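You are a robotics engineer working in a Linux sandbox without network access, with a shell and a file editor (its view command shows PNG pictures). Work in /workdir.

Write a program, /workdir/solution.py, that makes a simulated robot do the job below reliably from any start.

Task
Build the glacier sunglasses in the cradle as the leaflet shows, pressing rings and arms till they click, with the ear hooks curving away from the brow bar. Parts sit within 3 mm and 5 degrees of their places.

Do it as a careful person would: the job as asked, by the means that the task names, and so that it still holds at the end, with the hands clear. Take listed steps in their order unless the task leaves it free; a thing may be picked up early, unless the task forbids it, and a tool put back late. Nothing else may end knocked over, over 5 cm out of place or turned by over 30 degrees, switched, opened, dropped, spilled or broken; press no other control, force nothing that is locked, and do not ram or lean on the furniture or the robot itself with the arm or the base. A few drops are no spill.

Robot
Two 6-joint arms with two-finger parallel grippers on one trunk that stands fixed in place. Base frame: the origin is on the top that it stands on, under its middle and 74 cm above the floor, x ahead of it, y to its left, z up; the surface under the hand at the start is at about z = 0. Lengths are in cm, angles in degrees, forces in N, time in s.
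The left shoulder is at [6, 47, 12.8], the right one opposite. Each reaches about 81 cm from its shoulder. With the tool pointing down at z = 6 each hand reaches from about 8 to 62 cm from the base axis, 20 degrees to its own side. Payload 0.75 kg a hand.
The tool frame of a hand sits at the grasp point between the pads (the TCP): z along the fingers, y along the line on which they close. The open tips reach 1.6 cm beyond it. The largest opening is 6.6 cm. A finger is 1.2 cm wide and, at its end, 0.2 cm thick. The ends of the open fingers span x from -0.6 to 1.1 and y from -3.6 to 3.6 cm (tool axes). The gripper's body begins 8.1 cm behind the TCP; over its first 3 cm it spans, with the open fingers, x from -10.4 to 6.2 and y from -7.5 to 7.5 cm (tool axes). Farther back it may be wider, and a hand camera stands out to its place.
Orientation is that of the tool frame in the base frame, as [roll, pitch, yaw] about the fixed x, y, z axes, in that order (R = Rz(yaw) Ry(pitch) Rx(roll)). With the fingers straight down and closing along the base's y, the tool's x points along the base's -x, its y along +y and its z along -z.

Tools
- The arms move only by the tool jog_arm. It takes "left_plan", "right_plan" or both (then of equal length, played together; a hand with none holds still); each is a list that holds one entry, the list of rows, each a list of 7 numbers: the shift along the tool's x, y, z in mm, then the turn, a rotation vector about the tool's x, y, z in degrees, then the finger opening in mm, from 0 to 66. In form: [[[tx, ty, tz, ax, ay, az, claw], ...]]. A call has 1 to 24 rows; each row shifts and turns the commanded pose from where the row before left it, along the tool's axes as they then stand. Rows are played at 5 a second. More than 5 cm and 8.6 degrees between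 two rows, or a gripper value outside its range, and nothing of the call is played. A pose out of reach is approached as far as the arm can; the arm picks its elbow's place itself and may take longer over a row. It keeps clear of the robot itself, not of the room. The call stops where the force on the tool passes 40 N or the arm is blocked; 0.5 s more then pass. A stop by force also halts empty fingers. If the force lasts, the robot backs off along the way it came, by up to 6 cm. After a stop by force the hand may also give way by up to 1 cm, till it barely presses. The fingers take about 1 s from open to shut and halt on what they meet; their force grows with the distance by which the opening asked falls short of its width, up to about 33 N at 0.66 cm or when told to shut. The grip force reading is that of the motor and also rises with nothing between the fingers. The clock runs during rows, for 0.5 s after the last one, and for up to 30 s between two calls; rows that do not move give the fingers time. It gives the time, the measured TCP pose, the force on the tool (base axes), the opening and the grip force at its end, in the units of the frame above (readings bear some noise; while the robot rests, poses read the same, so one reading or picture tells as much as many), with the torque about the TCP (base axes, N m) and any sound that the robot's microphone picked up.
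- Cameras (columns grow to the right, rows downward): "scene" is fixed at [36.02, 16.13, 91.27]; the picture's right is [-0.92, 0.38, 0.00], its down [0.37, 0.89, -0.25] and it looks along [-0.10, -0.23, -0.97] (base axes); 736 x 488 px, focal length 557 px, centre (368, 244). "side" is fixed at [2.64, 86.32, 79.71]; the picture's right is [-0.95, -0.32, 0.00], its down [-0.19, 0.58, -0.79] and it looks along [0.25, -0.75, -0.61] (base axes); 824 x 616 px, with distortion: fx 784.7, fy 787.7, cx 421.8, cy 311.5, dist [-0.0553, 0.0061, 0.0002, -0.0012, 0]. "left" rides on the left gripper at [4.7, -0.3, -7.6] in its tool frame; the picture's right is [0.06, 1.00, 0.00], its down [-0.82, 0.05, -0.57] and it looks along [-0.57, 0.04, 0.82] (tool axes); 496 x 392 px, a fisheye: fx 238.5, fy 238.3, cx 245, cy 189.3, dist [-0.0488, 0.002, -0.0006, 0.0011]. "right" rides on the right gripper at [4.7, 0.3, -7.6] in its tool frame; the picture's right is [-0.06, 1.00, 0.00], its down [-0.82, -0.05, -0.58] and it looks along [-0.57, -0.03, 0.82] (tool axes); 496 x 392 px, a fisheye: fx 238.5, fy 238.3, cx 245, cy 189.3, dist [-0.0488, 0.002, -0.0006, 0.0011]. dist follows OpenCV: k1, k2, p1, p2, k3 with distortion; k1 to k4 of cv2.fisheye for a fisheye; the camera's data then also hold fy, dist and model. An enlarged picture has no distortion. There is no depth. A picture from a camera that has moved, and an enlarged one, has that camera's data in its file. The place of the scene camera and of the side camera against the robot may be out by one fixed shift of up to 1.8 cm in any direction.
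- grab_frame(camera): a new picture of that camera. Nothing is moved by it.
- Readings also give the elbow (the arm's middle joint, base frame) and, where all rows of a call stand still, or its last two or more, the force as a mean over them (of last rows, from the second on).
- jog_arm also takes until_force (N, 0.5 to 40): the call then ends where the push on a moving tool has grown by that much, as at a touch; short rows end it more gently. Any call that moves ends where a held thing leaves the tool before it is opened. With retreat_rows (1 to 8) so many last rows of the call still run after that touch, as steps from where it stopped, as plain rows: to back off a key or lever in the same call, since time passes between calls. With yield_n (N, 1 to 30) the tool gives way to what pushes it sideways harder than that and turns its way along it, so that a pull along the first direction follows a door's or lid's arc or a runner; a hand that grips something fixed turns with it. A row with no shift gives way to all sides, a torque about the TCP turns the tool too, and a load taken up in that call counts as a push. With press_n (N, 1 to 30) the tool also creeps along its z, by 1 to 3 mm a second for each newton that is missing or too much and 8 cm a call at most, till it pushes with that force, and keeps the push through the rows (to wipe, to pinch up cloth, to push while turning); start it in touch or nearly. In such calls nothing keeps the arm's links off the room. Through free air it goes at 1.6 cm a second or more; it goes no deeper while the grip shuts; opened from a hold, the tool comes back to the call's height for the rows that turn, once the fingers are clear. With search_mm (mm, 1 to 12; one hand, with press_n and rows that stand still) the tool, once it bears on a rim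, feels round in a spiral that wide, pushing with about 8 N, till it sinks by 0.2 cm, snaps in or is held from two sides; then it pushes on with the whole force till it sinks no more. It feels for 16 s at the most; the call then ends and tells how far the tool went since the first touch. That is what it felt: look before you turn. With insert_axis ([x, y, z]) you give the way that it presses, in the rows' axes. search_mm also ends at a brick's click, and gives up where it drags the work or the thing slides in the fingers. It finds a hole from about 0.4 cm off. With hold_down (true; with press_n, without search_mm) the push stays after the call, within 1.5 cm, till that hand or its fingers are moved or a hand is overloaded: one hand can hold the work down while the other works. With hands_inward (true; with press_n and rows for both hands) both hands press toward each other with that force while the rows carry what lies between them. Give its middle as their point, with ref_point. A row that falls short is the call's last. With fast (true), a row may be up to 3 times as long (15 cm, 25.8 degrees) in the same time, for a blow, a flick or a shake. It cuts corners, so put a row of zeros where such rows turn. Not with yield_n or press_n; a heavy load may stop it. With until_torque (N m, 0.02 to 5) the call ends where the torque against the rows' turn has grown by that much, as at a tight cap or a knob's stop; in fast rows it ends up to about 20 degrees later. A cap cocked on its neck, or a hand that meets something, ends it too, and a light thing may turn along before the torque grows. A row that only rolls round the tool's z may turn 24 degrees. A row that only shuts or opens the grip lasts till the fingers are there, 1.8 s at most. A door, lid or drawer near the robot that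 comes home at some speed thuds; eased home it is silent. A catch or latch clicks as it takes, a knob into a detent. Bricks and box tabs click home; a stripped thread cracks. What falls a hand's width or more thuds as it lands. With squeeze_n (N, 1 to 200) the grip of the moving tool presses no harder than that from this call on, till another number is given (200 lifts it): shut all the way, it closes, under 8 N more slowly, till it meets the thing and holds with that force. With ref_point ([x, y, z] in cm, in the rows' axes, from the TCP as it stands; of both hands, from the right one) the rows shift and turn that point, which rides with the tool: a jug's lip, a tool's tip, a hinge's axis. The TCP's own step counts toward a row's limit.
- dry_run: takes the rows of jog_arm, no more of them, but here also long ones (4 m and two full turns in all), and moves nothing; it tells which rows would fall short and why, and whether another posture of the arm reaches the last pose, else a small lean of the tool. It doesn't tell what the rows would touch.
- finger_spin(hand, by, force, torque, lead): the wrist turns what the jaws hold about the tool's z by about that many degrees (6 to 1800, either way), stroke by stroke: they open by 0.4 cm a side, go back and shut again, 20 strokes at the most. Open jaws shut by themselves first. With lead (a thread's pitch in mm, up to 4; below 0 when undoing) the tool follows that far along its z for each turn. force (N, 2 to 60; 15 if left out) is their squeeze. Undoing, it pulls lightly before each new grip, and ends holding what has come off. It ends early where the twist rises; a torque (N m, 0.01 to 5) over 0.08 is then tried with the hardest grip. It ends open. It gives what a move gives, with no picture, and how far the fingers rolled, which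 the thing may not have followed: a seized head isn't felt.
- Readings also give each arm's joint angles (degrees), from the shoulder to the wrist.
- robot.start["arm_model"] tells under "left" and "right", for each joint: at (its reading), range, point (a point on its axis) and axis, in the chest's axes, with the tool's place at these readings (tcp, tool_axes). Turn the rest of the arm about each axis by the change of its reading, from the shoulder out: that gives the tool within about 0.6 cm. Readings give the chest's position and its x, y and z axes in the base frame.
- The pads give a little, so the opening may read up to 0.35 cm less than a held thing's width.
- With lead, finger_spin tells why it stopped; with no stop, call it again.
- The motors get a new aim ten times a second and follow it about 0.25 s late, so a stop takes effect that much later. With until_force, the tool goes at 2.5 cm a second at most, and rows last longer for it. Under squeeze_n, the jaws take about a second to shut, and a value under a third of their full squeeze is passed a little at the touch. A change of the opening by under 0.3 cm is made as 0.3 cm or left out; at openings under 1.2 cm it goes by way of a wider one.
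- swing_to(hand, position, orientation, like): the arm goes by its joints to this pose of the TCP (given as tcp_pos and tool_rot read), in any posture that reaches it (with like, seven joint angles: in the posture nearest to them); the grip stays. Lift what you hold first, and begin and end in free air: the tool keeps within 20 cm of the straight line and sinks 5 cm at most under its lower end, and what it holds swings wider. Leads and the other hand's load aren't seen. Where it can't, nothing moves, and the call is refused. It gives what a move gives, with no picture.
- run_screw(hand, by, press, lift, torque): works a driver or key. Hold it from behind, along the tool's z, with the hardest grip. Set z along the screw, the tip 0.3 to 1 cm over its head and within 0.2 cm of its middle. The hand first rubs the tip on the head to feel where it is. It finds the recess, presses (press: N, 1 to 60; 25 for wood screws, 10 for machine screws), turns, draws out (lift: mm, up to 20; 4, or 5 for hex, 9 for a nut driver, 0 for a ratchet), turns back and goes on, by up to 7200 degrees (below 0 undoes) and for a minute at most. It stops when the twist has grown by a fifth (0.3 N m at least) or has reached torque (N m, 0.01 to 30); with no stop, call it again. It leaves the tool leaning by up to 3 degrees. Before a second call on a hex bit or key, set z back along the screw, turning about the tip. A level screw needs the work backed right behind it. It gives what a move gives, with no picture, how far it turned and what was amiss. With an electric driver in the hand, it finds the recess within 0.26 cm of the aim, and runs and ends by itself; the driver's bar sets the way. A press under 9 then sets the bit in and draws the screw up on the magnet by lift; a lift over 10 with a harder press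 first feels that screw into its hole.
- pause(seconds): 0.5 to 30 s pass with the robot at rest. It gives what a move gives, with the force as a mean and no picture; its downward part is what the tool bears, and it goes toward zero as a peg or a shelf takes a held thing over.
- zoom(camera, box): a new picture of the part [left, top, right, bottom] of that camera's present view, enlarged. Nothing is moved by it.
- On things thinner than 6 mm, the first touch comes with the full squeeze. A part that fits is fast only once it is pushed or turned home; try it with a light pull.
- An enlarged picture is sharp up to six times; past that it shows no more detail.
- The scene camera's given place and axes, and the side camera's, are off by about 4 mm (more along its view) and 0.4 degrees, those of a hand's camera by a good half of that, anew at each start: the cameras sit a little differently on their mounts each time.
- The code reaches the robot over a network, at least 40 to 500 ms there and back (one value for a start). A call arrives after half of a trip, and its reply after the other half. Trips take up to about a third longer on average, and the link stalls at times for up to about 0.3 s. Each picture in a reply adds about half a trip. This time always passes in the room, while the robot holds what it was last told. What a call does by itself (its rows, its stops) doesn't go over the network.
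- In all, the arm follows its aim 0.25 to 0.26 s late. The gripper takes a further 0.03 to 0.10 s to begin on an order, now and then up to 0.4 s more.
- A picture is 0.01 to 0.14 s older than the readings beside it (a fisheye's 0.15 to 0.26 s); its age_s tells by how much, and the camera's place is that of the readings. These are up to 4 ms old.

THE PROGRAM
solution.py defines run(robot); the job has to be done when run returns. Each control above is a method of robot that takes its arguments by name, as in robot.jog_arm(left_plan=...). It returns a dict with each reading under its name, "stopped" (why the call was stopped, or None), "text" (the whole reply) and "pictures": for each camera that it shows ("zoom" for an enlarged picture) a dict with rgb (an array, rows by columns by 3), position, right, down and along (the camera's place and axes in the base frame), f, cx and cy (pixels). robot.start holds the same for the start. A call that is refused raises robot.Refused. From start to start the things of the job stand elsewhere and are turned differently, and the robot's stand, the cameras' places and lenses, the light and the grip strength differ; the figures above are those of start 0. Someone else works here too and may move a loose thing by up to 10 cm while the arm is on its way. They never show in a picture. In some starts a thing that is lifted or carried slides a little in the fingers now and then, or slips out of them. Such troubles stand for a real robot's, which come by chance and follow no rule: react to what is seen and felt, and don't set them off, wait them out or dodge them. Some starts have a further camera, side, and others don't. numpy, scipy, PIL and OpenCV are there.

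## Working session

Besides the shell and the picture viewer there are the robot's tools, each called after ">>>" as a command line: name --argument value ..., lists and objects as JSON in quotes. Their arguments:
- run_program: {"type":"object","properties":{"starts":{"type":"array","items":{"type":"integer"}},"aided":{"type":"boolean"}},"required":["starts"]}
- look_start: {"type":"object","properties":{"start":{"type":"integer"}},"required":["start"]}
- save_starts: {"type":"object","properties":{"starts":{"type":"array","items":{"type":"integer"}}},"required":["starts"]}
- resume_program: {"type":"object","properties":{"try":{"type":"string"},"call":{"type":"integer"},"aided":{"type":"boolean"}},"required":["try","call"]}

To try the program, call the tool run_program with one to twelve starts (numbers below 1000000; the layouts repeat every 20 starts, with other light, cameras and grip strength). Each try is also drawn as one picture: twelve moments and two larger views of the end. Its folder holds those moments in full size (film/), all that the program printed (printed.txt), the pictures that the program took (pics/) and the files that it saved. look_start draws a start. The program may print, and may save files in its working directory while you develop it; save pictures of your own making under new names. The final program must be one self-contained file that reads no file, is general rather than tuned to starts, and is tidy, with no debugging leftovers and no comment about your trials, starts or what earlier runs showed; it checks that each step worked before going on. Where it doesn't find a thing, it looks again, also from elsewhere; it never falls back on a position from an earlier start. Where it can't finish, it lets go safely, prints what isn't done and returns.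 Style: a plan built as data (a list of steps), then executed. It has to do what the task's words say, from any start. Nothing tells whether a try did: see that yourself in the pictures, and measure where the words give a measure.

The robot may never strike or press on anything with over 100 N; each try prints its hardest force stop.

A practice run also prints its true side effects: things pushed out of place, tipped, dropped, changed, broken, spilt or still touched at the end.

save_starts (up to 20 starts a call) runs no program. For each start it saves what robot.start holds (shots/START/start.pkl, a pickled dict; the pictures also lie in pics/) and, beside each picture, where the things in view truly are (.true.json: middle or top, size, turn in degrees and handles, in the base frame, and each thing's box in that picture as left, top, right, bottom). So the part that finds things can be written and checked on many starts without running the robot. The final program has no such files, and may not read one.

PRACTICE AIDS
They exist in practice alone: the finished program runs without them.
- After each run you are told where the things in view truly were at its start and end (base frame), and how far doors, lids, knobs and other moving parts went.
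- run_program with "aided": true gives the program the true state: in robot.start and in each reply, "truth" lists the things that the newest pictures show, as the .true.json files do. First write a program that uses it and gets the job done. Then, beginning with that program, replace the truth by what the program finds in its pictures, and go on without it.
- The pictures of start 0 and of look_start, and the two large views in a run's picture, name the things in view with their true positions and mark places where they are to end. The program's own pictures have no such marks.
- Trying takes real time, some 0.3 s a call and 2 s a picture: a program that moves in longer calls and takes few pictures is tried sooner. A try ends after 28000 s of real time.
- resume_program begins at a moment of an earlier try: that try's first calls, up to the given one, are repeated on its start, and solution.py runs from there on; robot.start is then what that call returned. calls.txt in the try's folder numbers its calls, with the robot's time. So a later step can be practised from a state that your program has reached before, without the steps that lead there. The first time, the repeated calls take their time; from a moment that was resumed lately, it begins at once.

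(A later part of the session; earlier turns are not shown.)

```bash
cd /workdir && sed -n 1,560p solution.py
```

```text
"""Build the glacier sunglasses in their cradle.

PLAN, near the end of this file, lists the leaflet's steps, and run() works through it. The hands' cameras
tell where the parts and the hands truly are: the outlines of known shapes are fitted to the pictures. Each
step is checked by sight, and by its click where it has one; a step that went wrong is done again.
"""
import itertools
import re
from collections import Counter
from dataclasses import dataclass, field, replace

import cv2
import numpy as np
from scipy.linalg import block_diag
from scipy.spatial import ConvexHull
from scipy.spatial.transform import Rotation

# ---------------------------------------------------------------------------
# Poses (4 x 4 matrices; lengths in cm)
# ---------------------------------------------------------------------------

X, Y, Z = np.eye(3)
LEVEL = np.array([1, 1, 1e-3, 1e-3, 1e-3, 1])    # the freedom of a thing that lies on a level top


def pose(p=(0, 0, 0), R=None):
    T = np.eye(4)
    T[:3, 3] = p
    if R is not None:
        T[:3, :3] = R
    return T


def inv(T):
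    return pose(-T[:3, :3].T @ T[:3, 3], T[:3, :3].T)


def apply(T, P):
    return np.asarray(P, float) @ T[:3, :3].T + T[:3, 3]


def rot(v):
    return cv2.Rodrigues(np.array(v, float))[0]


def rotvec(R):
    v = np.array([R[2, 1] - R[1, 2], R[0, 2] - R[2, 0], R[1, 0] - R[0, 1]]) / 2
    sine, cosine = np.sqrt(v @ v), (R[0, 0] + R[1, 1] + R[2, 2] - 1) / 2
    if cosine < -0.99:
        return Rotation.from_matrix(R).as_rotvec()
    return v * np.arctan2(sine, cosine) / max(sine, 1e-12)


def turn(axis, degrees):
    return rot(np.radians(degrees) * np.asarray(axis, float))


def twist(d):
    """The pose that shifts by d[:3] and turns by the rotation vector d[3:]."""
    return pose(d[:3], rot(d[3:]))


def untwist(T):
    return np.r_[T[:3, 3], rotvec(T[:3, :3])]


def levelled(T):
    """What is left of a pose if it can only slide and turn on the level."""
    return twist(untwist(T) * LEVEL)


def adjoint(T):
    """The matrix that takes a small twist in the frame T to the frame that T is given in."""
    R = T[:3, :3]
    return np.block([[R, np.cross(T[:3, 3], R.T).T], [np.zeros((3, 3)), R]])


def shifted(T, d):
    return pose(d) @ T


def unit(v):
    v = np.asarray(v, float)
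    return v / np.maximum(np.linalg.norm(v, axis=-1, keepdims=True), 1e-12)


def nearest_rotation(M):
    u, _, v = np.linalg.svd(M)
    return u @ v


def angle_between(a, b):
    return np.degrees(np.arccos(np.clip(unit(a) @ unit(b), -1, 1)))


def swing(axis, a, b):
    """The angle (radians) about an axis that brings the vector a nearest to b."""
    return np.arctan2(np.linalg.det([axis, a, b]), a @ b - (axis @ a) * (axis @ b))


def gap(A, B):
    """Distance (cm) and angle (degrees) between two poses."""
    d = untwist(inv(A) @ B)
    return np.linalg.norm(d[:3]), np.degrees(np.linalg.norm(d[3:]))


def blend(A, B, s):
    return pose(A[:3, 3] + s * (B[:3, 3] - A[:3, 3]),
                rot(s * rotvec(B[:3, :3] @ A[:3, :3].T)) @ A[:3, :3])


def line(A, B, stride):
    """Poses from A to B, at most stride (cm) and 2.5 times as many degrees apart."""
    distance, angle = gap(A, B)
    n = max(1, int(np.ceil(max(distance, 0.4 * angle) / stride)))
    return [blend(A, B, (k + 1) / n) for k in range(n)]


def tool_axes(yaw, tilt=0.0):
    """Fingers down, then leaning by tilt toward the compass direction yaw."""
    return turn(Z, yaw) @ turn(Y, -tilt) @ np.diag([-1.0, 1.0, -1.0])


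# ---------------------------------------------------------------------------
# Shapes: unions of convex pieces
# ---------------------------------------------------------------------------

class Shape:
    """A rigid shape made of convex pieces, each given as (corner points, material)."""

    def __init__(self, pieces, grain=0.2):
        self.corners = np.vstack([v for v, _ in pieces])
        self.material = np.array([MATERIALS.index(m) for _, m in pieces])
        self.low = np.array([v.min(0) for v, _ in pieces])
        self.high = np.array([v.max(0) for v, _ in pieces])
        self.centre = (self.low + self.high) / 2
        self.radius = np.array([np.linalg.norm(v - c, axis=1).max()
                                for (v, _), c in zip(pieces, self.centre)])
        planes, edges, normals, first = [], [], [], 0
        for k, (v, _) in enumerate(pieces):
            hull = ConvexHull(v)
            eq = hull.equations
            planes.append(eq[np.unique(eq.round(5) + 0.0, axis=0, return_index=True)[1]])
            for i, (face, neighbours) in enumerate(zip(hull.simplices, hull.neighbors)):
                for n, j in enumerate(neighbours):
                    if j > i and eq[i, :3] @ eq[j, :3] < 0.99995:
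                        edges.append([*(np.delete(face, n) + first), k])
                        normals.append([eq[i, :3], eq[j, :3]])
            first += len(v)
        most = max(map(len, planes))
        self.planes = np.array([np.resize(p, (most, 4)) for p in planes])
        self.edges, self.normals = np.array(edges), np.array(normals)
        self.middle = (self.corners.min(0) + self.corners.max(0)) / 2
        self.half = np.ptp(self.corners, axis=0) / 2
        lines = [np.linspace(a, b, 2 + int(np.linalg.norm(b - a) / grain))
                 for a, b in self.corners[self.edges[:, :2]]]
        points = np.vstack([self.corners] + lines)
        self.points = points[np.unique((points / grain).round(), axis=0, return_index=True)[1]]

    def cast(self, eye, rays):
        """Distance to the first hit of each ray, and the piece that is hit."""
        to = self.centre - eye
        along = rays @ to.T
        near = (to ** 2).sum(1) - along ** 2 < self.radius ** 2
        ray, piece = np.nonzero(near & (along > -self.radius))
        planes = self.planes[piece]
        slope = np.einsum('nkj,nj->nk', planes[..., :3], rays[ray])
        slope[np.abs(slope) < 1e-12] = 1e-12
        t = -(planes[..., :3] @ eye + planes[..., 3]) / slope
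        enter = np.where(slope < 0, t, -np.inf).max(1, initial=-np.inf)
        hit = (enter < np.where(slope > 0, t, np.inf).min(1, initial=np.inf)) & (enter > 0)
        order = np.flatnonzero(hit)[np.argsort(-enter[hit])]
        depth, which = np.full(len(rays), np.inf), np.zeros(len(rays), int)
        depth[ray[order]], which[ray[order]] = enter[order], piece[order]
        return depth, which

    def distance(self, P, within=3.0):
        """Rough distance of each point from the shape, negative inside, at most within."""
        out = np.full(len(P), float(within))
        near = np.flatnonzero((np.abs(P - self.middle) < self.half + within).all(1))
        if len(near):
            outside = (np.maximum(P[near, None] - self.high, self.low - P[near, None])).max(2)
            point, piece = np.nonzero(outside < within)
            planes = self.planes[piece]
            d = np.einsum('nkj,nj->nk', planes[..., :3], P[near[point]]) + planes[..., 3]
            np.minimum.at(out, near[point], np.maximum(d.max(1), outside[point, piece]))
        return out

    def outline(self, eye):
        """Edges that part a face turned toward the eye from one turned away."""
        facing = np.einsum('nkj,nj->nk', self.normals, eye - self.corners[self.edges[:, 0]]) > 0
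        return self.edges[facing[:, 0] != facing[:, 1]]


def section(z, wide_x, wide_y, corner=0.0, at=(0, 0)):
    """A level rectangle, with rounded corners if a corner radius is given."""
    arc = [(0, 0)] if corner == 0 else [(0, 1), (0.293, 0.293), (1, 0)]
    return np.array([(at[0] + sx * (wide_x / 2 - a * corner), at[1] + sy * (wide_y / 2 - b * corner), z)
                     for sx in (-1, 1) for sy in (-1, 1) for a, b in arc])


def box(z0, z1, wide_x, wide_y, corner=0.0, at=(0, 0)):
    return np.vstack([section(z, wide_x, wide_y, corner, at) for z in (z0, z1)])


def circle(z, radius, at=(0, 0), n=40):
    a = np.arange(n) * 2 * np.pi / n
    radius *= 1 + (np.pi / n) ** 2 / 3
    return np.c_[at[0] + radius * np.cos(a), at[1] + radius * np.sin(a), np.full(n, z)]


def disc(z0, z1, radius, at=(0, 0), n=40):
    return np.vstack([circle(z, radius, at, n) for z in (z0, z1)])


def tube(z0, z1, inner, outer, at=(0, 0), n=36):
    rims = np.array([circle(z, r, at, n) for z in (z0, z1) for r in (inner, outer)])
    return [np.vstack([rims[:, i - 1], rims[:, i]]) for i in range(n)]


def of(material, *pieces):
    return [(np.asarray(p, float), material) for p in pieces]


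# ---------------------------------------------------------------------------
# What the things look like. The world's frame is fixed to the board, under the cradle's middle,
# with x toward the brow bar's side; each part's frame is upright when it is built in.
# ---------------------------------------------------------------------------

COLOURS = {'room': (140, 134, 120), 'table': (146, 136, 118), 'wood': (150, 115, 72), 'mat': (188, 182, 164),
           'steel': (75, 73, 68), 'yellow': (158, 122, 20), 'glass': (12, 11, 9), 'grey': (54, 50, 45),
           'brown': (58, 30, 12), 'red': (105, 24, 15), 'finger': (25, 23, 20), 'paper': (170, 160, 143),
           'chrome': (75, 73, 68)}
SHADE = {'steel': 0.35, 'chrome': 0.35, 'mat': 0.15, 'glass': 0.4, 'room': 0.4, 'paper': 0.2, 'table': 0.25}
MATERIALS = list(COLOURS)
BOTH = (1, -1)

BOARD_TOP, MAT_TOP = 0.6, 2.6
RIM_Y, RIM_TOP, LIP_TOP = 3.6, 0.6, 0.2
SOCKET_X, SOCKET_Y, SOCKET_TOP = 0.8, 7.05, 1.2
ARM_LENGTH, TENON, HOOK_DEPTH = 11.5, 0.78, 1.88
FINGERTIP = 1.6


def board_shape():
    return Shape(
        of('wood', box(0, BOARD_TOP, 20, 54, at=(2.5, 0)),
           *[box(BOARD_TOP, 3.1, 2.0, 1.6, 0.1, (9.7, 3 * s)) for s in BOTH],
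           *[disc(BOARD_TOP, 1.6, 2.2, (-2, y), 20) for y in (-13.5, -22.5)],
           *[box(BOARD_TOP, 1.4, 0.8, 0.6, at=(9.1, y)) for y in (-20, -24.5)],
           *[box(BOARD_TOP, 1.9, 0.8, 0.35, at=(8.5, y)) for y in (-10, -15)],
           *[box(BOARD_TOP, 1.5, 6.6, 0.7, at=(8.5, y)) for y in (13, 20)])
        + of('steel', *[disc(BOARD_TOP, 1.8, 1.4, (-2, y), 20) for y in (12.5, 21.5)]), grain=0.3)


def cradle_shape():
    block = np.vstack([section(BOARD_TOP, 9, 18, 0.2), section(2.3, 9, 18, 0.2),
                       section(2.44, 8.88, 17.88, 0.14), section(2.5, 8.6, 17.6)])
    pins = [np.vstack([disc(MAT_TOP, 2.95, 0.3, at, 12), circle(3.2, 0.15, at, 12)])
            for at in itertools.product((2.45, -2.45), (5.52, -5.52))]
    return Shape(of('mat', box(2.5, MAT_TOP, 8, 17)) + of('chrome', block) + of('steel', *pins), grain=0.3)


def frame_shape():
    pieces = [box(0, 0.5, 0.66, 2.2, at=(0.74, 0)), box(0, 0.33, 0.28, 4.4, at=(2.31, 0))]
    for s in BOTH:
        pieces += tube(LIP_TOP, RIM_TOP - 0.04, 2.35, 2.75, (0, s * RIM_Y))
        pieces += tube(0, LIP_TOP, 2.08, 2.74, (0, s * RIM_Y))
        pieces += [box(0, SOCKET_TOP, 1.5, 1.0, 0.19, (SOCKET_X, s * SOCKET_Y)),
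                   box(0.1, 0.6, 0.8, 0.5, at=(SOCKET_X, s * 6.35))]
    return Shape(of('yellow', *pieces))


def arm_shape():
    blade = np.vstack([box(TENON, 8.59, 0.89, 0.4, 0.08), section(9.37, 0.43, 0.23, 0.06)])
    tip = np.vstack([box(9.37, ARM_LENGTH - 0.15, 0.4, 0.2, 0.04), section(ARM_LENGTH, 0.22, 0.08)])
    return Shape(of('yellow', blade) + of('steel', tip, box(0, TENON, 0.6, 0.3, 0.04)))


def shield_shape():
    wings = [(s * x, y, z) for s in BOTH for y in (0.11, -0.11) for x, z in ((2.25, 0), (1.97, 1.15), (0.7, 2.8))]
    return Shape(of('brown', box(0, 3.0, 1.39, 0.9, 0.17), wings))


def hook_shape():
    bend = [circle(0, 0.33 - 0.1 * a / 90, n=10) @ turn(Y, -a).T + (-2.19, 0, 1.98) + 2.19 * turn(Y, -a) @ X
            for a in range(0, 91, 15)]
    return Shape(of('red', box(0, 2.14, 0.86, 0.65, 0.17), *map(np.vstack, zip(bend, bend[1:]))))


def finger_shape(side):
    """A finger in the tool's frame, with its pad at y = 0."""
    wedge = [(x, y, FINGERTIP) for x in (-0.45, 0.6) for y in (0, 0.15)]
    wedge += [(1.72, 0.52, -3.9), (1.72, 2.38, -3.9)] + [(x, y, -5.8) for x in (-2.82, 1.6) for y in (0.69, 2.54)]
    knuckle = [(x, y, z) for y in (0.6, 2.56)
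               for x, z in ((1.6, -3.9), (2.35, -4.45), (2.6, -5.1), (2.4, -5.7), (1.8, -6.15), (0, -5))]
    root = box(-8.1, -5.7, 4.7, 1.9, at=(-0.48, 1.62))
    return Shape(of('finger', *[np.array(p) * (1, side, 1) for p in (wedge, knuckle, root)]), grain=0.3)


def palm_shape():
    """The gripper's body with its rail, its cameras and the wrist."""
    return Shape(of('finger', box(-11.2, -8.1, 5.6, 15, at=(-0.4, 0)), box(-10.5, -7.5, 4, 2.8, at=(4.3, 0)),
                    box(-13.5, -8.1, 5.5, 5, at=(-8.2, 0)), box(-14, -10.5, 7, 4, at=(-4.5, 0)),
                    box(-23, -11, 6.5, 7.5)), grain=0.8)


def mast_shape():
    """The robot's trunk, in the base frame: a round foot and a pole that leans back."""
    return Shape(of('finger', disc(0, 5, 5.3, n=12), disc(5, 13, 4, n=12),
                    np.vstack([circle(10, 2, (0.5, 0), 8), circle(70, 2, (-19, 0), 8)])), grain=1)


SHAPES = {
    'board': board_shape(), 'cradle': cradle_shape(), 'frame': frame_shape(), 'arm': arm_shape(),
    'shield': shield_shape(), 'hook': hook_shape(), 'lens': Shape(of('glass', disc(0, 0.2, 2.25, n=48))),
    'ring': Shape(of('grey', *tube(0.33, 0.5, 2.05, 2.64), *tube(0, 0.33, 2.07, 2.28))),
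    'table': Shape(of('table', box(-2, 0, 80, 150)), grain=50),
    'leaflet': Shape(of('paper', np.r_[section(0, 20, 56, at=(26.3, 0)), section(27, 1, 56, at=(35, 0))]), grain=3),
    'finger+': finger_shape(1), 'finger-': finger_shape(-1), 'palm': palm_shape(),
    'forearm': Shape(of('finger', box(-33, 0, 6, 6)), grain=2), 'mast': mast_shape(),
}

UPRIGHT, FLAT, OVERTURNED = np.eye(3), turn(X, 90), turn(X, 180)
# The ways in which each part can come to rest, the usual one first.
RESTS = {'frame': [UPRIGHT, OVERTURNED], 'lens': [UPRIGHT], 'ring': [UPRIGHT, OVERTURNED],
         'arm': [UPRIGHT, FLAT, turn(Y, 90)], 'shield': [UPRIGHT, FLAT, OVERTURNED], 'hook': [UPRIGHT, FLAT, FLAT.T]}
# The board's stands for parts: where a part sits on each, and how far it has to be lifted off.
STANDS = {'lens': [((-2, y, 1.8), 0.0) for y in (12.5, 21.5)], 'ring': [((-2, y, 1.6), 0.4) for y in (-13.5, -22.5)],
          'arm': [((9.7, y, BOARD_TOP), 2.5) for y in (3, -3)], 'hook': [((9.12, y, 1.45), 1.0) for y in (-20, -24.5)]}


# ---------------------------------------------------------------------------
# Seeing: fit the outlines of the shapes to the edges in the pictures
# ---------------------------------------------------------------------------

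DARK = 12.0    # added to colours before their logarithm is taken
# How far (cm) a seen edge may lie off a shape's edge; reflections blur those of the cradle's block and mat.
EDGE_ERROR = np.array([0.15 if material in ('chrome', 'mat') else 0.012 for material in MATERIALS])


@dataclass(eq=False)
class Body:
    """A shape at a pose, given in the frame of its parent, with the covariance of that pose."""
    name: str
    shape: Shape = None
    local: np.ndarray = field(default_factory=pose)
    parent: 'Body' = None
    matched: bool = True
    doubt: np.ndarray = field(default_factory=lambda: 1e-8 * np.eye(6))
    pivot: np.ndarray = field(default_factory=pose)    # the frame, in its own, in which it shifts and turns
    freedom: object = 1.0                              # how freely, along and about each axis
    fast: bool = False                                 # it has clicked into its parent
    missed: int = 0                                    # looks on end that should have shown it, and did not

    @property
    def T(self):
        return self.local if self.parent is None else self.parent.T @ self.local

    @property
    def middle(self):
        return apply(self.T, self.shape.middle)

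    def put(self, T, parent=None, pivot=None, freedom=1.0):
        self.parent, self.freedom, self.missed = parent, freedom, 0
        self.local = T if parent is None else inv(parent.T) @ T
        self.pivot = pose(self.shape.middle) if pivot is None else pivot

    def lineage(self):
        return [self] + ([] if self.parent is None else self.parent.lineage())

    def loosen(self, shift, degrees, afresh=False):
        """Allow for unseen motion."""
        A = adjoint(self.pivot) * np.repeat([shift, np.radians(degrees)], 3) * self.freedom
        self.doubt = A @ A.T + (0 if afresh else self.doubt)


class Shot:
    """A picture, taken by a camera that is a Body (x right, y down, z ahead)."""

    def __init__(self, picture, camera):
        self.camera = camera
        self.screens = []    # bodies that stood in its view, but have moved on since
        self.rgb = picture['rgb'].astype(np.float32)
        self.size = np.array(self.rgb.shape[1::-1])
        self.f = np.array([picture['f'], picture.get('fy', picture['f'])])
        self.centre = np.array([picture['cx'], picture['cy']]) - 0.5
        self.fisheye = picture['dist'] if picture.get('model') == 'fisheye' else None

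    def bend(self, a):
        return a * np.polyval([*self.fisheye[::-1], 1], a * a)

    def project(self, P):
        """Pixels of points that are given in the camera's frame."""
        if self.fisheye is None:
            return self.centre + self.f * P[..., :2] / np.maximum(P[..., 2:], 1e-3)
        r = np.maximum(np.linalg.norm(P[..., :2], axis=-1, keepdims=True), 1e-9)
        return self.centre + self.f * P[..., :2] / r * self.bend(np.minimum(np.arctan2(r, P[..., 2:]), 1.5))

    def rays(self, uv):
        """Unit rays of pixels, in the camera's frame."""
        xy = (uv - self.centre) / self.f
        if self.fisheye is None:
            return unit(np.concatenate([xy, np.ones_like(xy[..., :1])], axis=-1))
        table = np.linspace(0, 1.5, 300)
        a = np.interp(np.linalg.norm(xy, axis=-1, keepdims=True), self.bend(table), table)
        return np.concatenate([unit(xy) * np.sin(a), np.cos(a)], axis=-1)

    def pixels(self, P):
        return self.project(apply(inv(self.camera.T), P))

    def shows(self, uv, margin=3):
        inside = ((uv > margin) & (uv < self.size - 1 - margin)).all(-1)
        if self.fisheye is not None:
            inside &= np.linalg.norm(uv - self.centre, axis=-1) < self.size[0] / 2 - 5 - margin
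        return inside

    def colours(self, uv):
        uv = uv.astype(np.float32)
        return cv2.remap(self.rgb, uv[..., 0], uv[..., 1], cv2.INTER_LINEAR, borderMode=cv2.BORDER_REPLICATE)

    def cast(self, bodies, uv):
        """What the pixels should show: distance, number of the body, and material."""
        rays, C = self.rays(uv), self.camera.T
        depth, number = np.full(len(uv), np.inf), np.full(len(uv), -1)
        material = np.full(len(uv), MATERIALS.index('room'))
        for k, body in enumerate(bodies):
            V = inv(body.T) @ C
            d, piece = body.shape.cast(V[:3, 3], rays @ V[:3, :3].T)
            nearer = d < depth
            depth[nearer], number[nearer] = d[nearer], k
            material[nearer] = body.shape.material[piece[nearer]]
        return depth, number, material


def edge_weights():
    """For each pair of materials, weights on log colour that make their step about 1."""
    logs = np.log(np.array([COLOURS[m] for m in MATERIALS]) + DARK)
    shade = np.array([SHADE.get(m, 0.3) for m in MATERIALS])
    weights = np.zeros((len(logs), len(logs), 3))
    for a, b in itertools.permutations(range(len(logs)), 2):
        step = logs[a] - logs[b]
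        w = np.linalg.solve(0.012 * np.eye(3) + shade[a] ** 2 + shade[b] ** 2, step)
        if w @ step > 2.0:
            weights[a, b] = w / (w @ step)
    return weights


EDGE_WEIGHTS = edge_weights()


def outline_samples(shot, body, bodies, spacing):
    """Points on the visible outline of a body, with the colour step expected across each."""
    shape, V = body.shape, inv(shot.camera.T) @ body.T
    edges = shape.outline(inv(V)[:3, 3])
    A, B = (apply(V, shape.corners[edges[:, i]]) for i in (0, 1))
    sweep = np.arccos(np.clip((unit(A) * unit(B)).sum(1), -1, 1))
    wanted = np.minimum(sweep * shot.f[0] / spacing, 400)
    count = np.diff(np.floor(np.cumsum(np.r_[0.5, wanted]))).astype(int)
    e = np.repeat(np.arange(len(edges)), count)
    s = (np.arange(len(e)) - np.repeat(np.cumsum(count) - count, count) + 0.5) / count[e]
    P = A[e] + s[:, None] * (B - A)[e]
    uv = shot.project(P)
    keep = shot.shows(uv, 5) & (P[:, 2] > 0.5)
    e, P, uv = e[keep], P[keep], uv[keep]
    along = unit(shot.project(P + 0.01 * unit(B - A)[e]) - uv)
    normal = np.c_[along[:, 1], -along[:, 0]]
    inward = shot.project(P + 0.01 * unit(apply(V, shape.centre[edges[e, 2]]) - P)) - uv
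    normal *= np.where((normal * inward).sum(1) > 0, -1, 1)[:, None]
    probes = uv + np.array([-2.0, -0.1, 0.1, 2.5])[:, None, None] * normal
    depth, number, material = (a.reshape(4, -1) for a in shot.cast(bodies + shot.screens, probes.reshape(-1, 2)))
    weights = EDGE_WEIGHTS[material[1], material[2]]
    keep = ((number[1] == bodies.index(body)) & (depth[1] > np.linalg.norm(P, axis=1) - 0.6)
            & (material[1] == shape.material[edges[e, 2]]) & (material[0] == material[1])
            & (material[2] == material[3]) & weights.any(1))
    return dict(P=apply(inv(V), P[keep]), normal=normal[keep], weights=weights[keep],
                error=EDGE_ERROR[material[1, keep]])


def find_edges(shot, uv, normal, weights, reach):
    """Offset (px) along each normal of the best matching edge within reach; nan where none is."""
    n = int(np.ceil(reach.max())) + 4
    t = np.arange(-n, n + 1)
    along = np.c_[-normal[:, 1], normal[:, 0]]
    line = uv[:, None] + t[:, None] * normal[:, None]
    colour = sum(shot.colours(line + k * along[:, None]) for k in (-2, -1, 0, 1, 2)) / 5
    level = np.einsum('ntc,nc->nt', np.log(colour + DARK), weights)
    step = (level[:, :-4] + level[:, 1:-3] - level[:, 3:-1] - level[:, 4:]) / 2
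    t = t[2:-2]
    peak = np.zeros(step.shape, bool)
    peak[:, 1:-1] = (step[:, 1:-1] >= step[:, :-2]) & (step[:, 1:-1] > step[:, 2:]) & (step[:, 1:-1] > 0.2)
    peak &= (np.abs(t) <= reach[:, None] + 0.5) & shot.shows(line[:, 2:-2])
    score = np.where(peak, np.minimum(step, 0.8) * np.exp(-0.7 * (t / reach[:, None]) ** 2), 0)
    best = np.clip(score.argmax(1), 2, len(t) - 3)
    window = colour[np.arange(len(uv))[:, None], best[:, None] + np.arange(-2, 7).clip(-1, 5)[1:-1]]
    rise = np.diff(window, axis=1)
    rise = np.maximum(np.einsum('ntc,nc->nt', rise, window[:, -2] - window[:, 1]), 0) ** 2
    offset = t[best] + (rise @ (np.arange(6) - 2.5)) / np.maximum(rise.sum(1), 1e-9)
    return np.where(score.max(1) > 0, offset, np.nan)


def residual_rows(shot, body, samples, free):
    """Pixels of the samples, and how their offsets change with the free poses and with place."""
    P = apply(body.T, samples['P'])
    uv = shot.pixels(P)
    slope = np.einsum('knj,nj->nk', shot.pixels(P + 1e-3 * np.eye(3)[:, None]) - uv, samples['normal']) * 1e3
    J = np.zeros((len(P), 6 * len(free)))
    moved, seeing = body.lineage(), shot.camera.lineage()
    for k, other in enumerate(free):
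        sign = (other in moved) - (other in seeing)
        if sign:
            T = other.T
            J[:, 6 * k:6 * k + 6] = sign * np.c_[slope @ T[:3, :3], np.cross(P - T[:3, 3], slope) @ T[:3, :3]]
    return uv, J, slope


@dataclass
class Fit:
    """The outcome of a fit: for each body, how many samples were looked for and were found."""
    shots: list
    sought: Counter = field(default_factory=Counter)
    found: Counter = field(default_factory=Counter)

    def share(self, body):
        return self.found[body] / max(self.sought[body], 1)

    def sees(self, body, share=0.5, least=15):
        return self.found[body] >= least and self.share(body) >= share

    @property
    def hits(self):
        return sum(self.found.values())

    @property
    def overall(self):
        return self.hits / max(sum(self.sought.values()), 1)


def fit(shots, bodies, free, rounds=7, spacing=9):
    """Move the free bodies, within their doubts, till the outlines lie on the pictures' edges."""
    before = [body.local for body in free]
    doubt = block_diag(*[body.doubt for body in free])
    prior, d = np.linalg.inv(doubt), np.zeros(len(doubt))
    for stage in range(rounds):
        if stage in (0, 2, rounds - 2):
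            groups = [(shot, body, outline_samples(shot, body, bodies, spacing)) for shot in shots for body in bodies
                      if body.matched and set(free) & {*body.lineage(), *shot.camera.lineage()}]
            groups = [group for group in groups if len(group[2]['P'])]
        targets = []
        for shot, body, samples in groups:
            uv, J, slope = residual_rows(shot, body, samples, free)
            floor = np.hypot(0.45, samples['error'] * np.linalg.norm(slope, axis=1))
            reach = np.clip(2.5 * np.sqrt(((J @ doubt) * J).sum(1)), 2 + 2 * floor, 70)
            offset = find_edges(shot, uv, samples['normal'], samples['weights'], reach)
            targets.append(((uv * samples['normal']).sum(1) + offset, floor, reach))
        for narrow in (0.5, 0.2, 0.08):
            H, g, result = prior.copy(), -prior @ d, Fit(shots)
            for (shot, body, samples), (target, floor, reach) in zip(groups, targets):
                uv, J, _ = residual_rows(shot, body, samples, free)
                miss = np.nan_to_num(target - (uv * samples['normal']).sum(1), nan=1e3)
```

```bash
cd /workdir && sed -n 561,1130p solution.py
```

```text
                scale = np.maximum(floor, narrow * reach)
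                w = (1 + (miss / scale / 2) ** 2) ** -2 / scale ** 2 / 4
                H += J.T @ (w[:, None] * J)
                g += J.T @ (w * miss)
                result.sought[body] += len(miss)
                result.found[body] += int((np.abs(miss) < 2.5 * floor).sum())
            d = d + np.linalg.solve(H, g)
            for body, T, step in zip(free, before, d.reshape(-1, 6)):
                body.local = T @ twist(step)
        after = np.linalg.inv(H)
        doubt = 0.25 * doubt + after
    for k, body in enumerate(free):
        body.doubt = after[6 * k:6 * k + 6, 6 * k:6 * k + 6]
    return result


def refit(shots, bodies, part, hints=(), guesses=()):
    """Fit one part afresh from where it is, from round about and from other poses (in its parent's frame).

    The best fit is kept; of fits that are about as good, one from a hint; if all are bad, none.
    """
    random, spread = np.random.default_rng(0), np.repeat([0.2, np.radians(5)], 3) * part.freedom
    nearby = [part.local @ part.pivot @ twist(random.normal(0, spread)) @ inv(part.pivot) for _ in range(6)]
    fits = [(8, part.local, part.doubt, Fit(shots))]
    for starts, favour, plays in (([part.local, *hints], 1.08, (0.1, 0.05)), (nearby, 1, (0.12, 0.05)),
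                                  (guesses, 1, (0.3, 0.15, 0.05))):
        for start in starts:
            part.local = start
            for play in plays:
                part.loosen(play, 25 * play, afresh=True)
                seen = fit(shots, bodies, [part])
            fits.append((favour * seen.hits * seen.overall, part.local, part.doubt, seen))
    _, part.local, part.doubt, seen = max(fits, key=lambda found: found[0])
    return seen


# ---------------------------------------------------------------------------
# Kinematics of one arm
# ---------------------------------------------------------------------------

JOINTS = [0, 1, 3, 4, 5, 6]    # waist, shoulder, elbow, forearm roll, wrist pitch, wrist roll


class Chain:
    """Joint angles (radians) to the tool's pose in the base frame, and back."""

    def __init__(self, start, side):
        model, chest = start['arm_model'][side], np.array(start['chest position'])
        self.zero = np.radians(model['at'])[JOINTS]
        self.limits = np.radians(model['range'])[JOINTS]
        self.points = np.array(model['point'])[JOINTS] + chest
        self.axes = unit(np.array(model['axis'])[JOINTS])
        self.tool = pose(np.array(model['tcp']) + chest, nearest_rotation(np.array(model['tool_axes']).T))
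        self.wrist = apply(inv(self.tool), self.points[4])
        self.span = sum(np.linalg.norm(self.points[a] - self.points[b]) for a, b in ((1, 2), (2, 4)))

    def links(self, q):
        """How far each link has moved from where the model gives it."""
        T, moved = pose(), []
        for point, axis, angle in zip(self.points, self.axes, q - self.zero):
            R = rot(axis * angle)
            T = T @ pose(point - R @ point, R)
            moved.append(T)
        return np.array(moved)

    def forward(self, q):
        return self.links(q)[-1] @ self.tool

    def jacobian(self, q):
        """The tool's pose, and its shift and turn (base axes) for each joint."""
        links = self.links(q)
        T = links[-1] @ self.tool
        axes = np.einsum('nij,nj->ni', links[:, :3, :3], self.axes)
        points = np.einsum('nij,nj->ni', links[:, :3, :3], self.points) + links[:, :3, 3]
        return T, np.hstack([np.cross(axes, T[:3, 3] - points), axes]).T

    def forearm(self, q):
        """A frame at the wrist whose z points away from the elbow."""
        link = self.links(q)[2]
        along, across = unit(self.points[4] - self.points[2]), self.axes[2]
        return link @ pose(self.points[4], np.column_stack([across, np.cross(along, across), along]))

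    def guess(self, T):
        """Joint angles with the elbow up and the wrist bent down, as they would be if the axes met exactly."""
        shoulder, elbow, wrist = self.points[[1, 2, 4]]
        upper, fore, reach = elbow - shoulder, wrist - elbow, apply(T, self.wrist) - shoulder
        cosine = (reach @ reach - upper @ upper - fore @ fore) / np.sqrt(4 * (upper @ upper) * (fore @ fore))
        change, R = np.zeros(6), np.eye(3)
        change[2] = np.arccos(np.clip(cosine, -1, 1)) - swing(self.axes[2], upper, fore)
        bent = upper + rot(change[2] * self.axes[2]) @ fore
        across, along = self.tool[:3, 0], self.tool[:3, 2]
        for k, rest, goal in ((0, wrist - shoulder, reach), (1, bent, reach), (2, None, None),
                              (3, along, T[:3, 2]), (4, along, T[:3, 2]), (5, across, T[:3, 0])):
            if rest is not None:
                change[k] = swing(self.axes[k], rest, R.T @ goal)
            R = R @ rot(change[k] * self.axes[k])
        return (self.zero + change + np.pi) % (2 * np.pi) - np.pi

    def inverse(self, T, near=None):
        """The joint angles for a pose; None if there are none."""
        if np.linalg.norm(apply(T, self.wrist) - self.points[1]) > self.span - 0.1:
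            return None
        q = self.guess(T) if near is None else near.copy()
        for _ in range(30):
            F, J = self.jacobian(q)
            miss = np.r_[T[:3, 3] - F[:3, 3], rotvec(T[:3, :3] @ F[:3, :3].T)]
            step = np.linalg.solve(J.T @ J + 1e-6 * np.eye(6), J.T @ miss)
            q += step * 0.5 / max(0.5, np.abs(step).max())
            if np.abs(step).max() < 3e-4:
                return q
        return None

    def strain(self, q):
        """How awkward a posture is: 0 at ease, infinite near a limit, stretched out or leaning far back."""
        if q is None:
            return np.inf
        room = np.degrees(np.minimum(q - self.limits[:, 0], self.limits[:, 1] - q))
        _, shoulder, elbow, roll, pitch, _ = np.degrees(q)
        if room.min() < 7 or shoulder < -42 or elbow < 21 or pitch < 14 or abs(roll) > 135:
            return np.inf
        return (max(0, 45 - elbow) / 10) ** 2 + (max(0, 35 - pitch) / 15) ** 2 + (roll / 110) ** 2


# ---------------------------------------------------------------------------
# One hand: its commands, its readings, its camera and where it truly is
# ---------------------------------------------------------------------------

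WIDEST = 6.6

# Spreads of what parts a hand from its readings: the base's pose in the world, an offset
# in each joint, and a rest in the tool's frame that fades as the posture changes.
MOUNT_SPREAD = np.r_[1.5, 1.5, 0.15, np.radians([0.2, 0.2, 1.5])]
OFFSET_SPREAD = np.radians([1.0, 1.0, 1.0, 2.5, 2.5, 2.5])
REST_SPREAD = np.r_[np.full(3, 0.12), np.radians(np.full(3, 0.5))]
REST_FADES = np.radians(60)


class Trouble(Exception):
    """Something did not go as it should; the step may be tried again."""


def read_pose(reply, side):
    angles = reply[side + '_tool_rot']
    return pose(reply[side + '_tcp_pos'], Rotation.from_euler('xyz', angles, degrees=True).as_matrix())


def camera_pose(picture):
    axes = np.column_stack([picture['right'], picture['down'], picture['along']])
    return pose(picture['position'], nearest_rotation(axes))


class Hand:
    def __init__(self, robot, side):
        self.robot, self.side = robot, side
        self.chain = Chain(robot.start, side)
        self.aim = read_pose(robot.start, side)
        self.q = np.radians(robot.start[side + '_joint angles'])[JOINTS]
        self.opening = self.width = WIDEST
        self.clicks = 0
        self.poised = False
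        self.held, self.held_width = None, 0.0
        self.anchor(pose())
        self.tool, self.stand = Body('tool'), Body('stand')
        self.camera = Body('camera', None, inv(self.aim) @ camera_pose(robot.start['pictures'][side]), self.tool)
        self.first_shot = Shot(robot.start['pictures'][side], self.camera)
        self.partner = None
        self.fingers = [Body(name, SHAPES[name], parent=self.tool, matched=False) for name in ('finger+', 'finger-')]
        self.palm = Body('palm', SHAPES['palm'], parent=self.tool, matched=False)
        self.forearm = Body('forearm', SHAPES['forearm'], matched=False)
        self.bodies = self.fingers + [self.palm, self.forearm]
        self.absorb(robot.start)

    @property
    def base(self):
        return self.mount @ twist(self.errors[:6])

    @property
    def bereft(self):
        """Whether the fingers have closed past the width of what they should hold."""
        return self.held is not None and self.width < max(self.held_width - 0.25, 0.12)

    def true_pose(self, q, errors=None):
        e = self.errors if errors is None else errors
        return self.mount @ twist(e[:6]) @ self.chain.forward(q + e[6:12]) @ twist(e[12:])

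    def joints(self, T, near=None):
        """The joint readings at which the tool truly has the pose T; None if it is out of reach."""
        q = self.chain.inverse(inv(self.base) @ T @ inv(twist(self.errors[12:])), near)
        return None if q is None else q - self.errors[6:12]

    def outline_at(self, q, width):
        """The shapes of the hand and its forearm, and their poses, in a posture."""
        T = self.true_pose(q)
        poses = [T @ pose((0, s * width / 2, 0)) for s in BOTH] + [T, self.base @ self.chain.forearm(q)]
        return list(zip([body.shape for body in self.bodies], poses))

    def absorb(self, reply):
        """Take in new readings. The joint angles are coarse, and are refined by the tool's pose."""
        self.width, self.force = reply[self.side + '_grip_width'], np.array(reply[self.side + '_ft_force'])
        self.push = self.force[2]
        coarse = np.radians(reply[self.side + '_joint angles'])[JOINTS]
        q = self.chain.inverse(read_pose(reply, self.side), coarse)
        q = coarse if q is None else q
        keep = np.r_[np.ones(12), np.full(6, np.exp(-np.linalg.norm(q - self.q) / REST_FADES))]
        self.errors = self.errors * keep
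        self.doubt = self.doubt * np.outer(keep, keep)
        self.doubt[12:, 12:] += np.diag(REST_SPREAD ** 2 * (1.005 - keep[12:] ** 2))
        self.q = q
        self.tool.local, self.stand.local = self.true_pose(q), self.base
        self.forearm.local = self.base @ self.chain.forearm(q)
        for finger, s in zip(self.fingers, BOTH):
            finger.local = pose((0, s * self.width / 2, 0))

    def take_in(self, reply):
        for hand in (self, self.partner):
            hand.absorb(reply)
            hand.clicks += len(re.findall(r'heard: .*(?:snap|click)', reply['text']))

    def anchor(self, board):
        """Start afresh from a rough pose of the board in the base frame."""
        self.mount = inv(board)
        self.errors = np.zeros(18)
        self.doubt = np.diag(np.r_[MOUNT_SPREAD, OFFSET_SPREAD, 2 * REST_SPREAD] ** 2)

    def sensitivity(self):
        back = inv(self.true_pose(self.q))
        return np.column_stack([untwist(back @ self.true_pose(self.q, self.errors + 1e-4 * e)) * 1e4
                                for e in np.eye(18)])

    def expect(self):
        """Set the tool's pose and doubt to what the readings tell."""
        H = self.sensitivity()
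        self.tool.local, self.tool.doubt = self.true_pose(self.q), H @ self.doubt @ H.T

    def learn(self):
        """Correct the errors by the pose and doubt that the pictures gave the tool."""
        H = self.sensitivity()
        before = H @ self.doubt @ H.T
        gain = self.doubt @ H.T @ np.linalg.inv(before)
        for _ in range(4):
            self.errors = self.errors + gain @ untwist(inv(self.true_pose(self.q)) @ self.tool.T)
        self.doubt = self.doubt - gain @ (before - self.tool.doubt) @ gain.T

    def shot(self, focus=None, radius=None):
        """A whole picture, or an enlarged one of what lies within radius of the point focus."""
        if focus is None:
            picture = self.robot.grab_frame(camera=self.side)['pictures'][self.side]
        else:
            whole = self.first_shot
            half = whole.f[0] * np.arctan2(radius, np.linalg.norm(focus - self.camera.T[:3, 3]))
            half = np.clip(half, 42, 150)
            u, v = np.clip(whole.pixels(np.asarray(focus)), half, whole.size - half)
            box_ = [int(u - half), int(v - half), int(u + half), int(v + half)]
            picture = self.robot.zoom(camera=self.side, box=box_)['pictures']['zoom']
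        return Shot(picture, self.camera)

    def play(self, aims, opening=None, **options):
        """Send the aims (base frame) as rows. Gives the reason for a stop, or None."""
        self.poised = False
        if opening is not None:
            self.opening = float(np.clip(opening, 0, WIDEST))
        aims = [T for A, B in zip([self.aim] + aims, aims) for T in line(A, B, 3.3)]
        for first in range(0, len(aims), 24):
            rows, aim = [], self.aim
            for T in aims[first:first + 24]:
                d = untwist(inv(aim) @ T)
                shift, angles = (10 * d[:3]).round(1), np.degrees(d[3:]).round(2)
                rows.append([*shift.tolist(), *angles.tolist(), 10 * self.opening])
                aim = aim @ twist(np.r_[shift / 10, np.radians(angles)])
            reply = self.robot.jog_arm(**{self.side + '_plan': [rows]}, **options)
            self.aim = aim
            self.take_in(reply)
            if reply['stopped']:
                self.aim = read_pose(reply, self.side)
                return reply['stopped']
        return None

    def correction(self, T, point=(0, 0, 0), share=1.0):
        """The aim, changed by what the tool lacks to have the pose T; point is given in its frame."""
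        q = self.joints(T, self.q)
        if q is None:
            raise Trouble('a pose is out of reach')
        now, goal = self.chain.forward(self.q), self.chain.forward(q)
        R = rot(share * rotvec(goal[:3, :3] @ now[:3, :3].T)) @ self.aim[:3, :3]
        at = apply(self.aim, point) + share * (apply(goal, point) - apply(now, point))
        return pose(at - R @ np.asarray(point, float), R)


# ---------------------------------------------------------------------------
# The scene: what stands where, kept up to date by looking
# ---------------------------------------------------------------------------

# Room (cm) that each piece of a hand keeps from things, beyond what a move asks for.
SLACK = {SHAPES['palm']: 0.6, SHAPES['forearm']: 1.5}
HANDS_APART = 2.0


def separation(a, A, b, B, within):
    """Distance between the shapes a and b at the poses A and B, at most within."""
    V = inv(B) @ A
    if (np.abs(apply(V, a.middle) - b.middle) > b.half + np.abs(V[:3, :3]) @ a.half + within).any():
        return within
    return min(b.distance(apply(V, a.points), within).min(), a.distance(apply(inv(V), b.points), within).min())


class Scene:
    def __init__(self, robot, kinds):
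        self.robot = robot
        self.hands = [Hand(robot, side) for side in ('left', 'right')]
        for hand, partner in zip(self.hands, self.hands[::-1]):
            hand.partner = partner
        self.board, self.table = Body('board', SHAPES['board']), Body('table', SHAPES['table'], matched=False)
        masts = [Body('mast', SHAPES['mast'], parent=hand.stand, matched=False) for hand in self.hands]
        self.fixtures = [self.board, self.table, Body('leaflet', SHAPES['leaflet'], matched=False), *masts]
        self.cradle = Body('cradle', SHAPES['cradle'], freedom=LEVEL)
        self.stock = [Body(kind, SHAPES[kind]) for kind in kinds]
        self.parts = []     # the cradle, and those of the stock whose places are known
        self.ghosts = {}    # where the others were last believed to be, to keep clear of

    def bodies(self):
        return self.fixtures + self.parts + [body for hand in self.hands for body in hand.bodies]

    def holder(self, part):
        return next((hand for hand in self.hands if part.parent is hand.tool), None)

    def riders(self, part):
        """A part and all that sits on it."""
        return [other for other in self.stock if part in other.lineage()]

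    def forget(self, part):
        for other in self.riders(part):
            if other in self.parts:
                self.parts.remove(other)
                self.ghosts[other] = Body(other.name, other.shape, other.T)

    def rest(self):
        self.hands[0].take_in(self.robot.pause(seconds=0.5))

    def look(self, hands, focus=None, radius=None):
        """Take a whole picture with each hand, and an enlarged one of the focus, and fit to them all."""
        self.rest()
        shots = [(hand, hand.shot()) for hand in hands]
        return self.study(shots + [(hand, hand.shot(focus, radius)) for hand in hands if focus is not None])

    def freeze(self, shot):
        """Keep a picture for later use, with its camera and the hands as they stand now."""
        shot.camera = Body('camera', None, shot.camera.T)
        shot.screens = [Body(body.name, body.shape, body.T) for hand in self.hands for body in hand.bodies]
        return shot

    def study(self, shots):
        """Fit to (hand, shot) pairs; what fits badly is given more play and fitted again."""
        hands = [hand for hand in self.hands if any(hand is h for h, _ in shots)]
        free = [hand.tool for hand in hands] + self.parts
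        for part in set(self.parts) - {self.cradle}:
            part.loosen(0.01, 0.15)
        kept = [(part.local, part.doubt) for part in self.parts]
        best, poor = None, []
        for widen in (0, 1, 3):
            for part, (local, doubt) in zip(self.parts, kept):
                part.local, part.doubt = local, doubt
                if part in poor:
                    part.loosen(0.12 * widen, 2.5 * widen)
            for hand in hands:
                if self.board in poor:
                    hand.doubt[12:, 12:] += np.diag(2 * widen * REST_SPREAD) ** 2
                hand.expect()
            result = fit([shot for _, shot in shots], self.bodies(), free)
            if best is None or result.hits > 1.04 * best[0].hits:
                best = result, [(body.local, body.doubt) for body in free], [hand.doubt.copy() for hand in hands]
            poor = [body for body, n in best[0].sought.items()
                    if n >= 25 and best[0].share(body) < 0.55 and body is not self.cradle]
            if not poor:
                break
        result, poses, doubts = best
        trusted = result.hits >= 30 and result.overall >= 0.4
        for body, (local, doubt) in zip(free, poses) if trusted else zip(self.parts, kept):
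            body.local, body.doubt = local, doubt
        for hand, doubt in zip(hands, doubts):
            hand.doubt = doubt
            hand.learn() if trusted else hand.expect()
        for part in self.parts:
            if trusted and result.sought[part] >= 15:
                part.missed = part.missed + 1 if result.share(part) < 0.3 else 0
        return result if trusted else Fit(result.shots)

    def jolt(self, size=1):
        """Allow for the board and the cradle having slid under a touch."""
        self.cradle.loosen(0.04 * size, 0.2 * size)
        for hand in self.hands:
            A = adjoint(inv(hand.base)) * np.r_[0.08, 0.08, 0, 0, 0, np.radians(0.2)] * size
            hand.doubt[:6, :6] += A @ A.T

    def in_sight(self, eye, focus, size, bodies):
        """Whether nothing hides what lies within size of the focus."""
        targets = focus + 0.6 * size * np.vstack([np.zeros(3), np.eye(3), -np.eye(3)[:2]])
        distance = np.linalg.norm(focus - eye)
        for body in bodies:
            V = inv(body.T)
            if body.shape.cast(apply(V, eye), unit(targets - eye) @ V[:3, :3].T)[0].min() < distance - 3 * size:
                return False
        return True

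    def clearance(self, outline, ignore=(), within=1.5, others=()):
        """Least room between the (shape, pose) pairs of an outline and the things of the scene."""
        least = within
        ghosts = [ghost for part, ghost in self.ghosts.items() if part not in self.parts]
        for body in [*self.fixtures, *self.parts, *ghosts, *others]:
            if body not in ignore and all(other.name != 'tool' for other in body.lineage()):
                B = body.T
                for shape, T in outline:
                    slack = SLACK.get(shape, 0)
                    least = min(least, separation(shape, T, body.shape, B, within + slack) - slack)
        return least

    def vacant(self, part, T):
        """Whether a part that is put on the table at the pose T keeps away from everything else."""
        return self.clearance([(part.shape, T)], [part, self.table]) > 0.8

    def room(self, hand, q, width=None, within=1.5):
        """Least room around a hand and what it holds, in a posture."""
        outline = hand.outline_at(q, hand.width if width is None else width)
        moved = hand.true_pose(q) @ inv(hand.tool.T)
        outline += [(part.shape, moved @ part.T) for part in self.parts if hand.tool in part.lineage()]
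        least = self.clearance(outline, (), within)
        for body in hand.partner.bodies + [part for part in self.parts if hand.partner.tool in part.lineage()]:
            for shape, T in outline:
                least = min(least, separation(shape, T, body.shape, body.T, within + HANDS_APART) - HANDS_APART)
        return least


# ---------------------------------------------------------------------------
# Moving: long ways through free air, and short ones with care
# ---------------------------------------------------------------------------

# How far (degrees) each joint's aim can lie below and above its reading in free air.
FREE_LAG = np.radians([[-0.4, -1.9, -1.0, -0.7, -1.0, -0.7], [0.4, 0.9, 1.0, 0.7, 1.0, 0.7]])
SAG = 0.5        # cm by which the aim is kept above a way, as the arm hangs below it
BERTH = 1.3      # cm of room kept on long ways
RUN_UP = 3.0     # cm of slow way in which the joints take up their play
LAST_BIT = 0.45  # cm of it that are gone by the readings, so as not to overshoot
TOUCH = 7.5      # N of upward force that the reading passes only when the tool has met something
STIFFNESS = 13   # N by which it grows for each cm that the aim then gains on the tool
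MOST_LEAD = 4.0  # cm by which the aim may ever gain on the tool


def check(hand, stopped):
    """Raise the trouble that a move's stop or the fingers' width tells of."""
    for each in (hand, hand.partner):
        if each.bereft:
            raise Trouble(f'the {each.held.name} slipped out of the {each.side} hand')
    if stopped:
        raise Trouble(f'the {hand.side} hand was stopped: {stopped}')


def sweep(hand, a, b):
    """Postures from a to b, evenly in the joints and close enough together for rows."""
    coarse = [hand.true_pose(q) for q in np.linspace(a, b, 7)]
    distance, angle = np.max([gap(A, B) for A, B in zip(coarse, coarse[1:])], axis=0) * 6
    return list(np.linspace(a, b, 1 + max(1, int(np.ceil(max(distance / 2.2, angle / 7)))))[1:])


def straight(hand, a, b):
    """Postures from a to b that keep the tool on a straight line."""
    postures = [hand.joints(T, a) for T in line(hand.true_pose(a), hand.true_pose(b), 1.5)]
    return sweep(hand, a, b) if any(q is None for q in postures) else postures


def raised(hand, q, height, backward):
    """A posture with the tool at least at that height: straight up or back along the fingers, as it can be reached."""
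    T = hand.true_pose(q)
    rise, up = height - T[2, 3], T[:3, 2] / min(T[2, 2], -0.5) if backward else Z
    inward = unit((apply(hand.base, hand.chain.points[1]) - T[:3, 3]) * (1, 1, 0))
    for pull in (0, 0.2, 0.4, 0.8, 1.4) if rise > 0.5 else ():
        above = hand.joints(shifted(T, rise * (up + pull * inward)), q)
        if np.isfinite(hand.chain.strain(above)):
            return above
    return q


def roundabout(hand, goal, free):
    """Legs found by growing a tree of random steps from each end till the two can be joined."""
    random, trees = np.random.default_rng(0), ([[hand.q]], [[goal]])
    for k in range(600):
        tree, other = trees[k % 2], trees[1 - k % 2]
        way = tree[random.integers(len(tree))]
        T, size = hand.true_pose(way[-1]), random.uniform(0.3, 1)
        T = shifted(T, size * random.normal((0, 0, 4), 5)) @ pose(R=rot(size * random.normal(0, 0.25, 3)))
        q = hand.joints(T, way[-1])
        if np.isfinite(hand.chain.strain(q)) and free(sweep(hand, way[-1], q)):
            tree.append(way + [q])
            rest = min(other, key=lambda w: np.abs(w[-1] - q)[:3].sum() + 0.1 * random.random())
            if free(sweep(hand, q, rest[-1])):
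                stops = (tree[-1] + rest[::-1])[::1 - 2 * (k % 2)]
                return [sweep(hand, a, b) for a, b in zip(stops, stops[1:])]
    return None


def find_way(scene, hand, goal):
    """Legs (lists of postures) that lead low to the goal without touching anything; None if none do."""
    ends = [(hand.true_pose(q)[:3, 3], scene.room(hand, q) - 0.1) for q in (hand.q, goal)]

    def free(postures, berth=BERTH):
        for q in postures:
            at = hand.true_pose(q)[:3, 3]
            if scene.room(hand, q) < min(berth, *[room + 0.15 * np.linalg.norm(at - end) for end, room in ends]):
                return False
        return True

    low = min(end[2] for end, _ in ends)
    for rise, backward in itertools.product((0, 2, 4, 7, 10, 14, 18, 23, 29), (False, True)):
        stops = [hand.q, *[raised(hand, q, low + rise, backward) for q in (hand.q, goal)], goal]
        legs = [way(hand, a, b) for way, a, b in zip((straight, sweep, straight), stops, stops[1:]) if a is not b]
        if all(map(free, legs)):
            return legs
    return roundabout(hand, goal, lambda postures: free(postures, 0.7 * BERTH))


def travel(scene, hand, T):
    goal = hand.joints(T)
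    legs = None if goal is None else find_way(scene, hand, goal)
    if legs is None:
        raise Trouble(f'there is no free way for the {hand.side} hand')
    for leg in legs:
        aims = [shifted(hand.chain.forward(q), SAG * Z) for q in leg]
        check(hand, hand.play(aims + aims[-1:]))
        aimed = hand.chain.inverse(hand.aim, hand.q)
        if aimed is not None:
            hand.aim = hand.chain.forward(hand.q + np.clip(aimed - hand.q, *FREE_LAG))


def nudge(hand, T, stride):
    """Move the aim by what the tool lacks to have the pose T."""
    check(hand, hand.play(line(hand.aim, hand.correction(T), stride)))


def lack(hand, T, point=(0, 0, 0), back=Z):
    """What a point of the tool lacks to be where it is at the pose T: sideways, backward, and the angle."""
    miss = apply(T, point) - apply(hand.tool.T, point)
    return np.linalg.norm(np.cross(miss, back)), miss @ back, gap(hand.tool.T, T)[1]


def advance(hand, way, distance, step=0.25, firm=TOUCH, track=None):
    """Go so far along a way, by the readings, steering toward the line through the pose track if one is given.

    Tells whether the tool got there, and did not halt under the force firm.
    """
    start, aimed, gone = hand.tool.T[:3, 3], 0.0, 0.0
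    while gone < distance - 0.04:
        T, more = hand.tool.T, np.clip(distance - gone, 0.4 * step, step)
        if track is not None:
            T = blend(T, shifted(track, (T - track)[:3, 3] @ way * way), 0.6)
        nudge(hand, shifted(T, more * way), 0.08 if way[2] < 0 else 0.25)
        aimed, before, gone = aimed + more, gone, (hand.tool.T[:3, 3] - start) @ way
        if aimed - gone > MOST_LEAD or hand.push > firm and gone - before < 0.6 * more:
            return False
    return True


def settle(hand, T, within, point=(0, 0, 0), back=Z):
    """Come in on the pose T by the same slow way, each time aiming off by what was missed.

    Friction then holds every joint back alike, so a move that goes on from here keeps its line.
    """
    for attempt in range(7):
        aside, ahead, angle = lack(hand, T, point, back)
        if hand.poised and aside < within and abs(ahead) < 0.3 and angle < 1.0:
            return
        share = 1.0 if attempt < 2 else max(0.45, 1.5 / attempt) if aside < 0.15 else 0.9
        aim = hand.correction(T, point, share)
```

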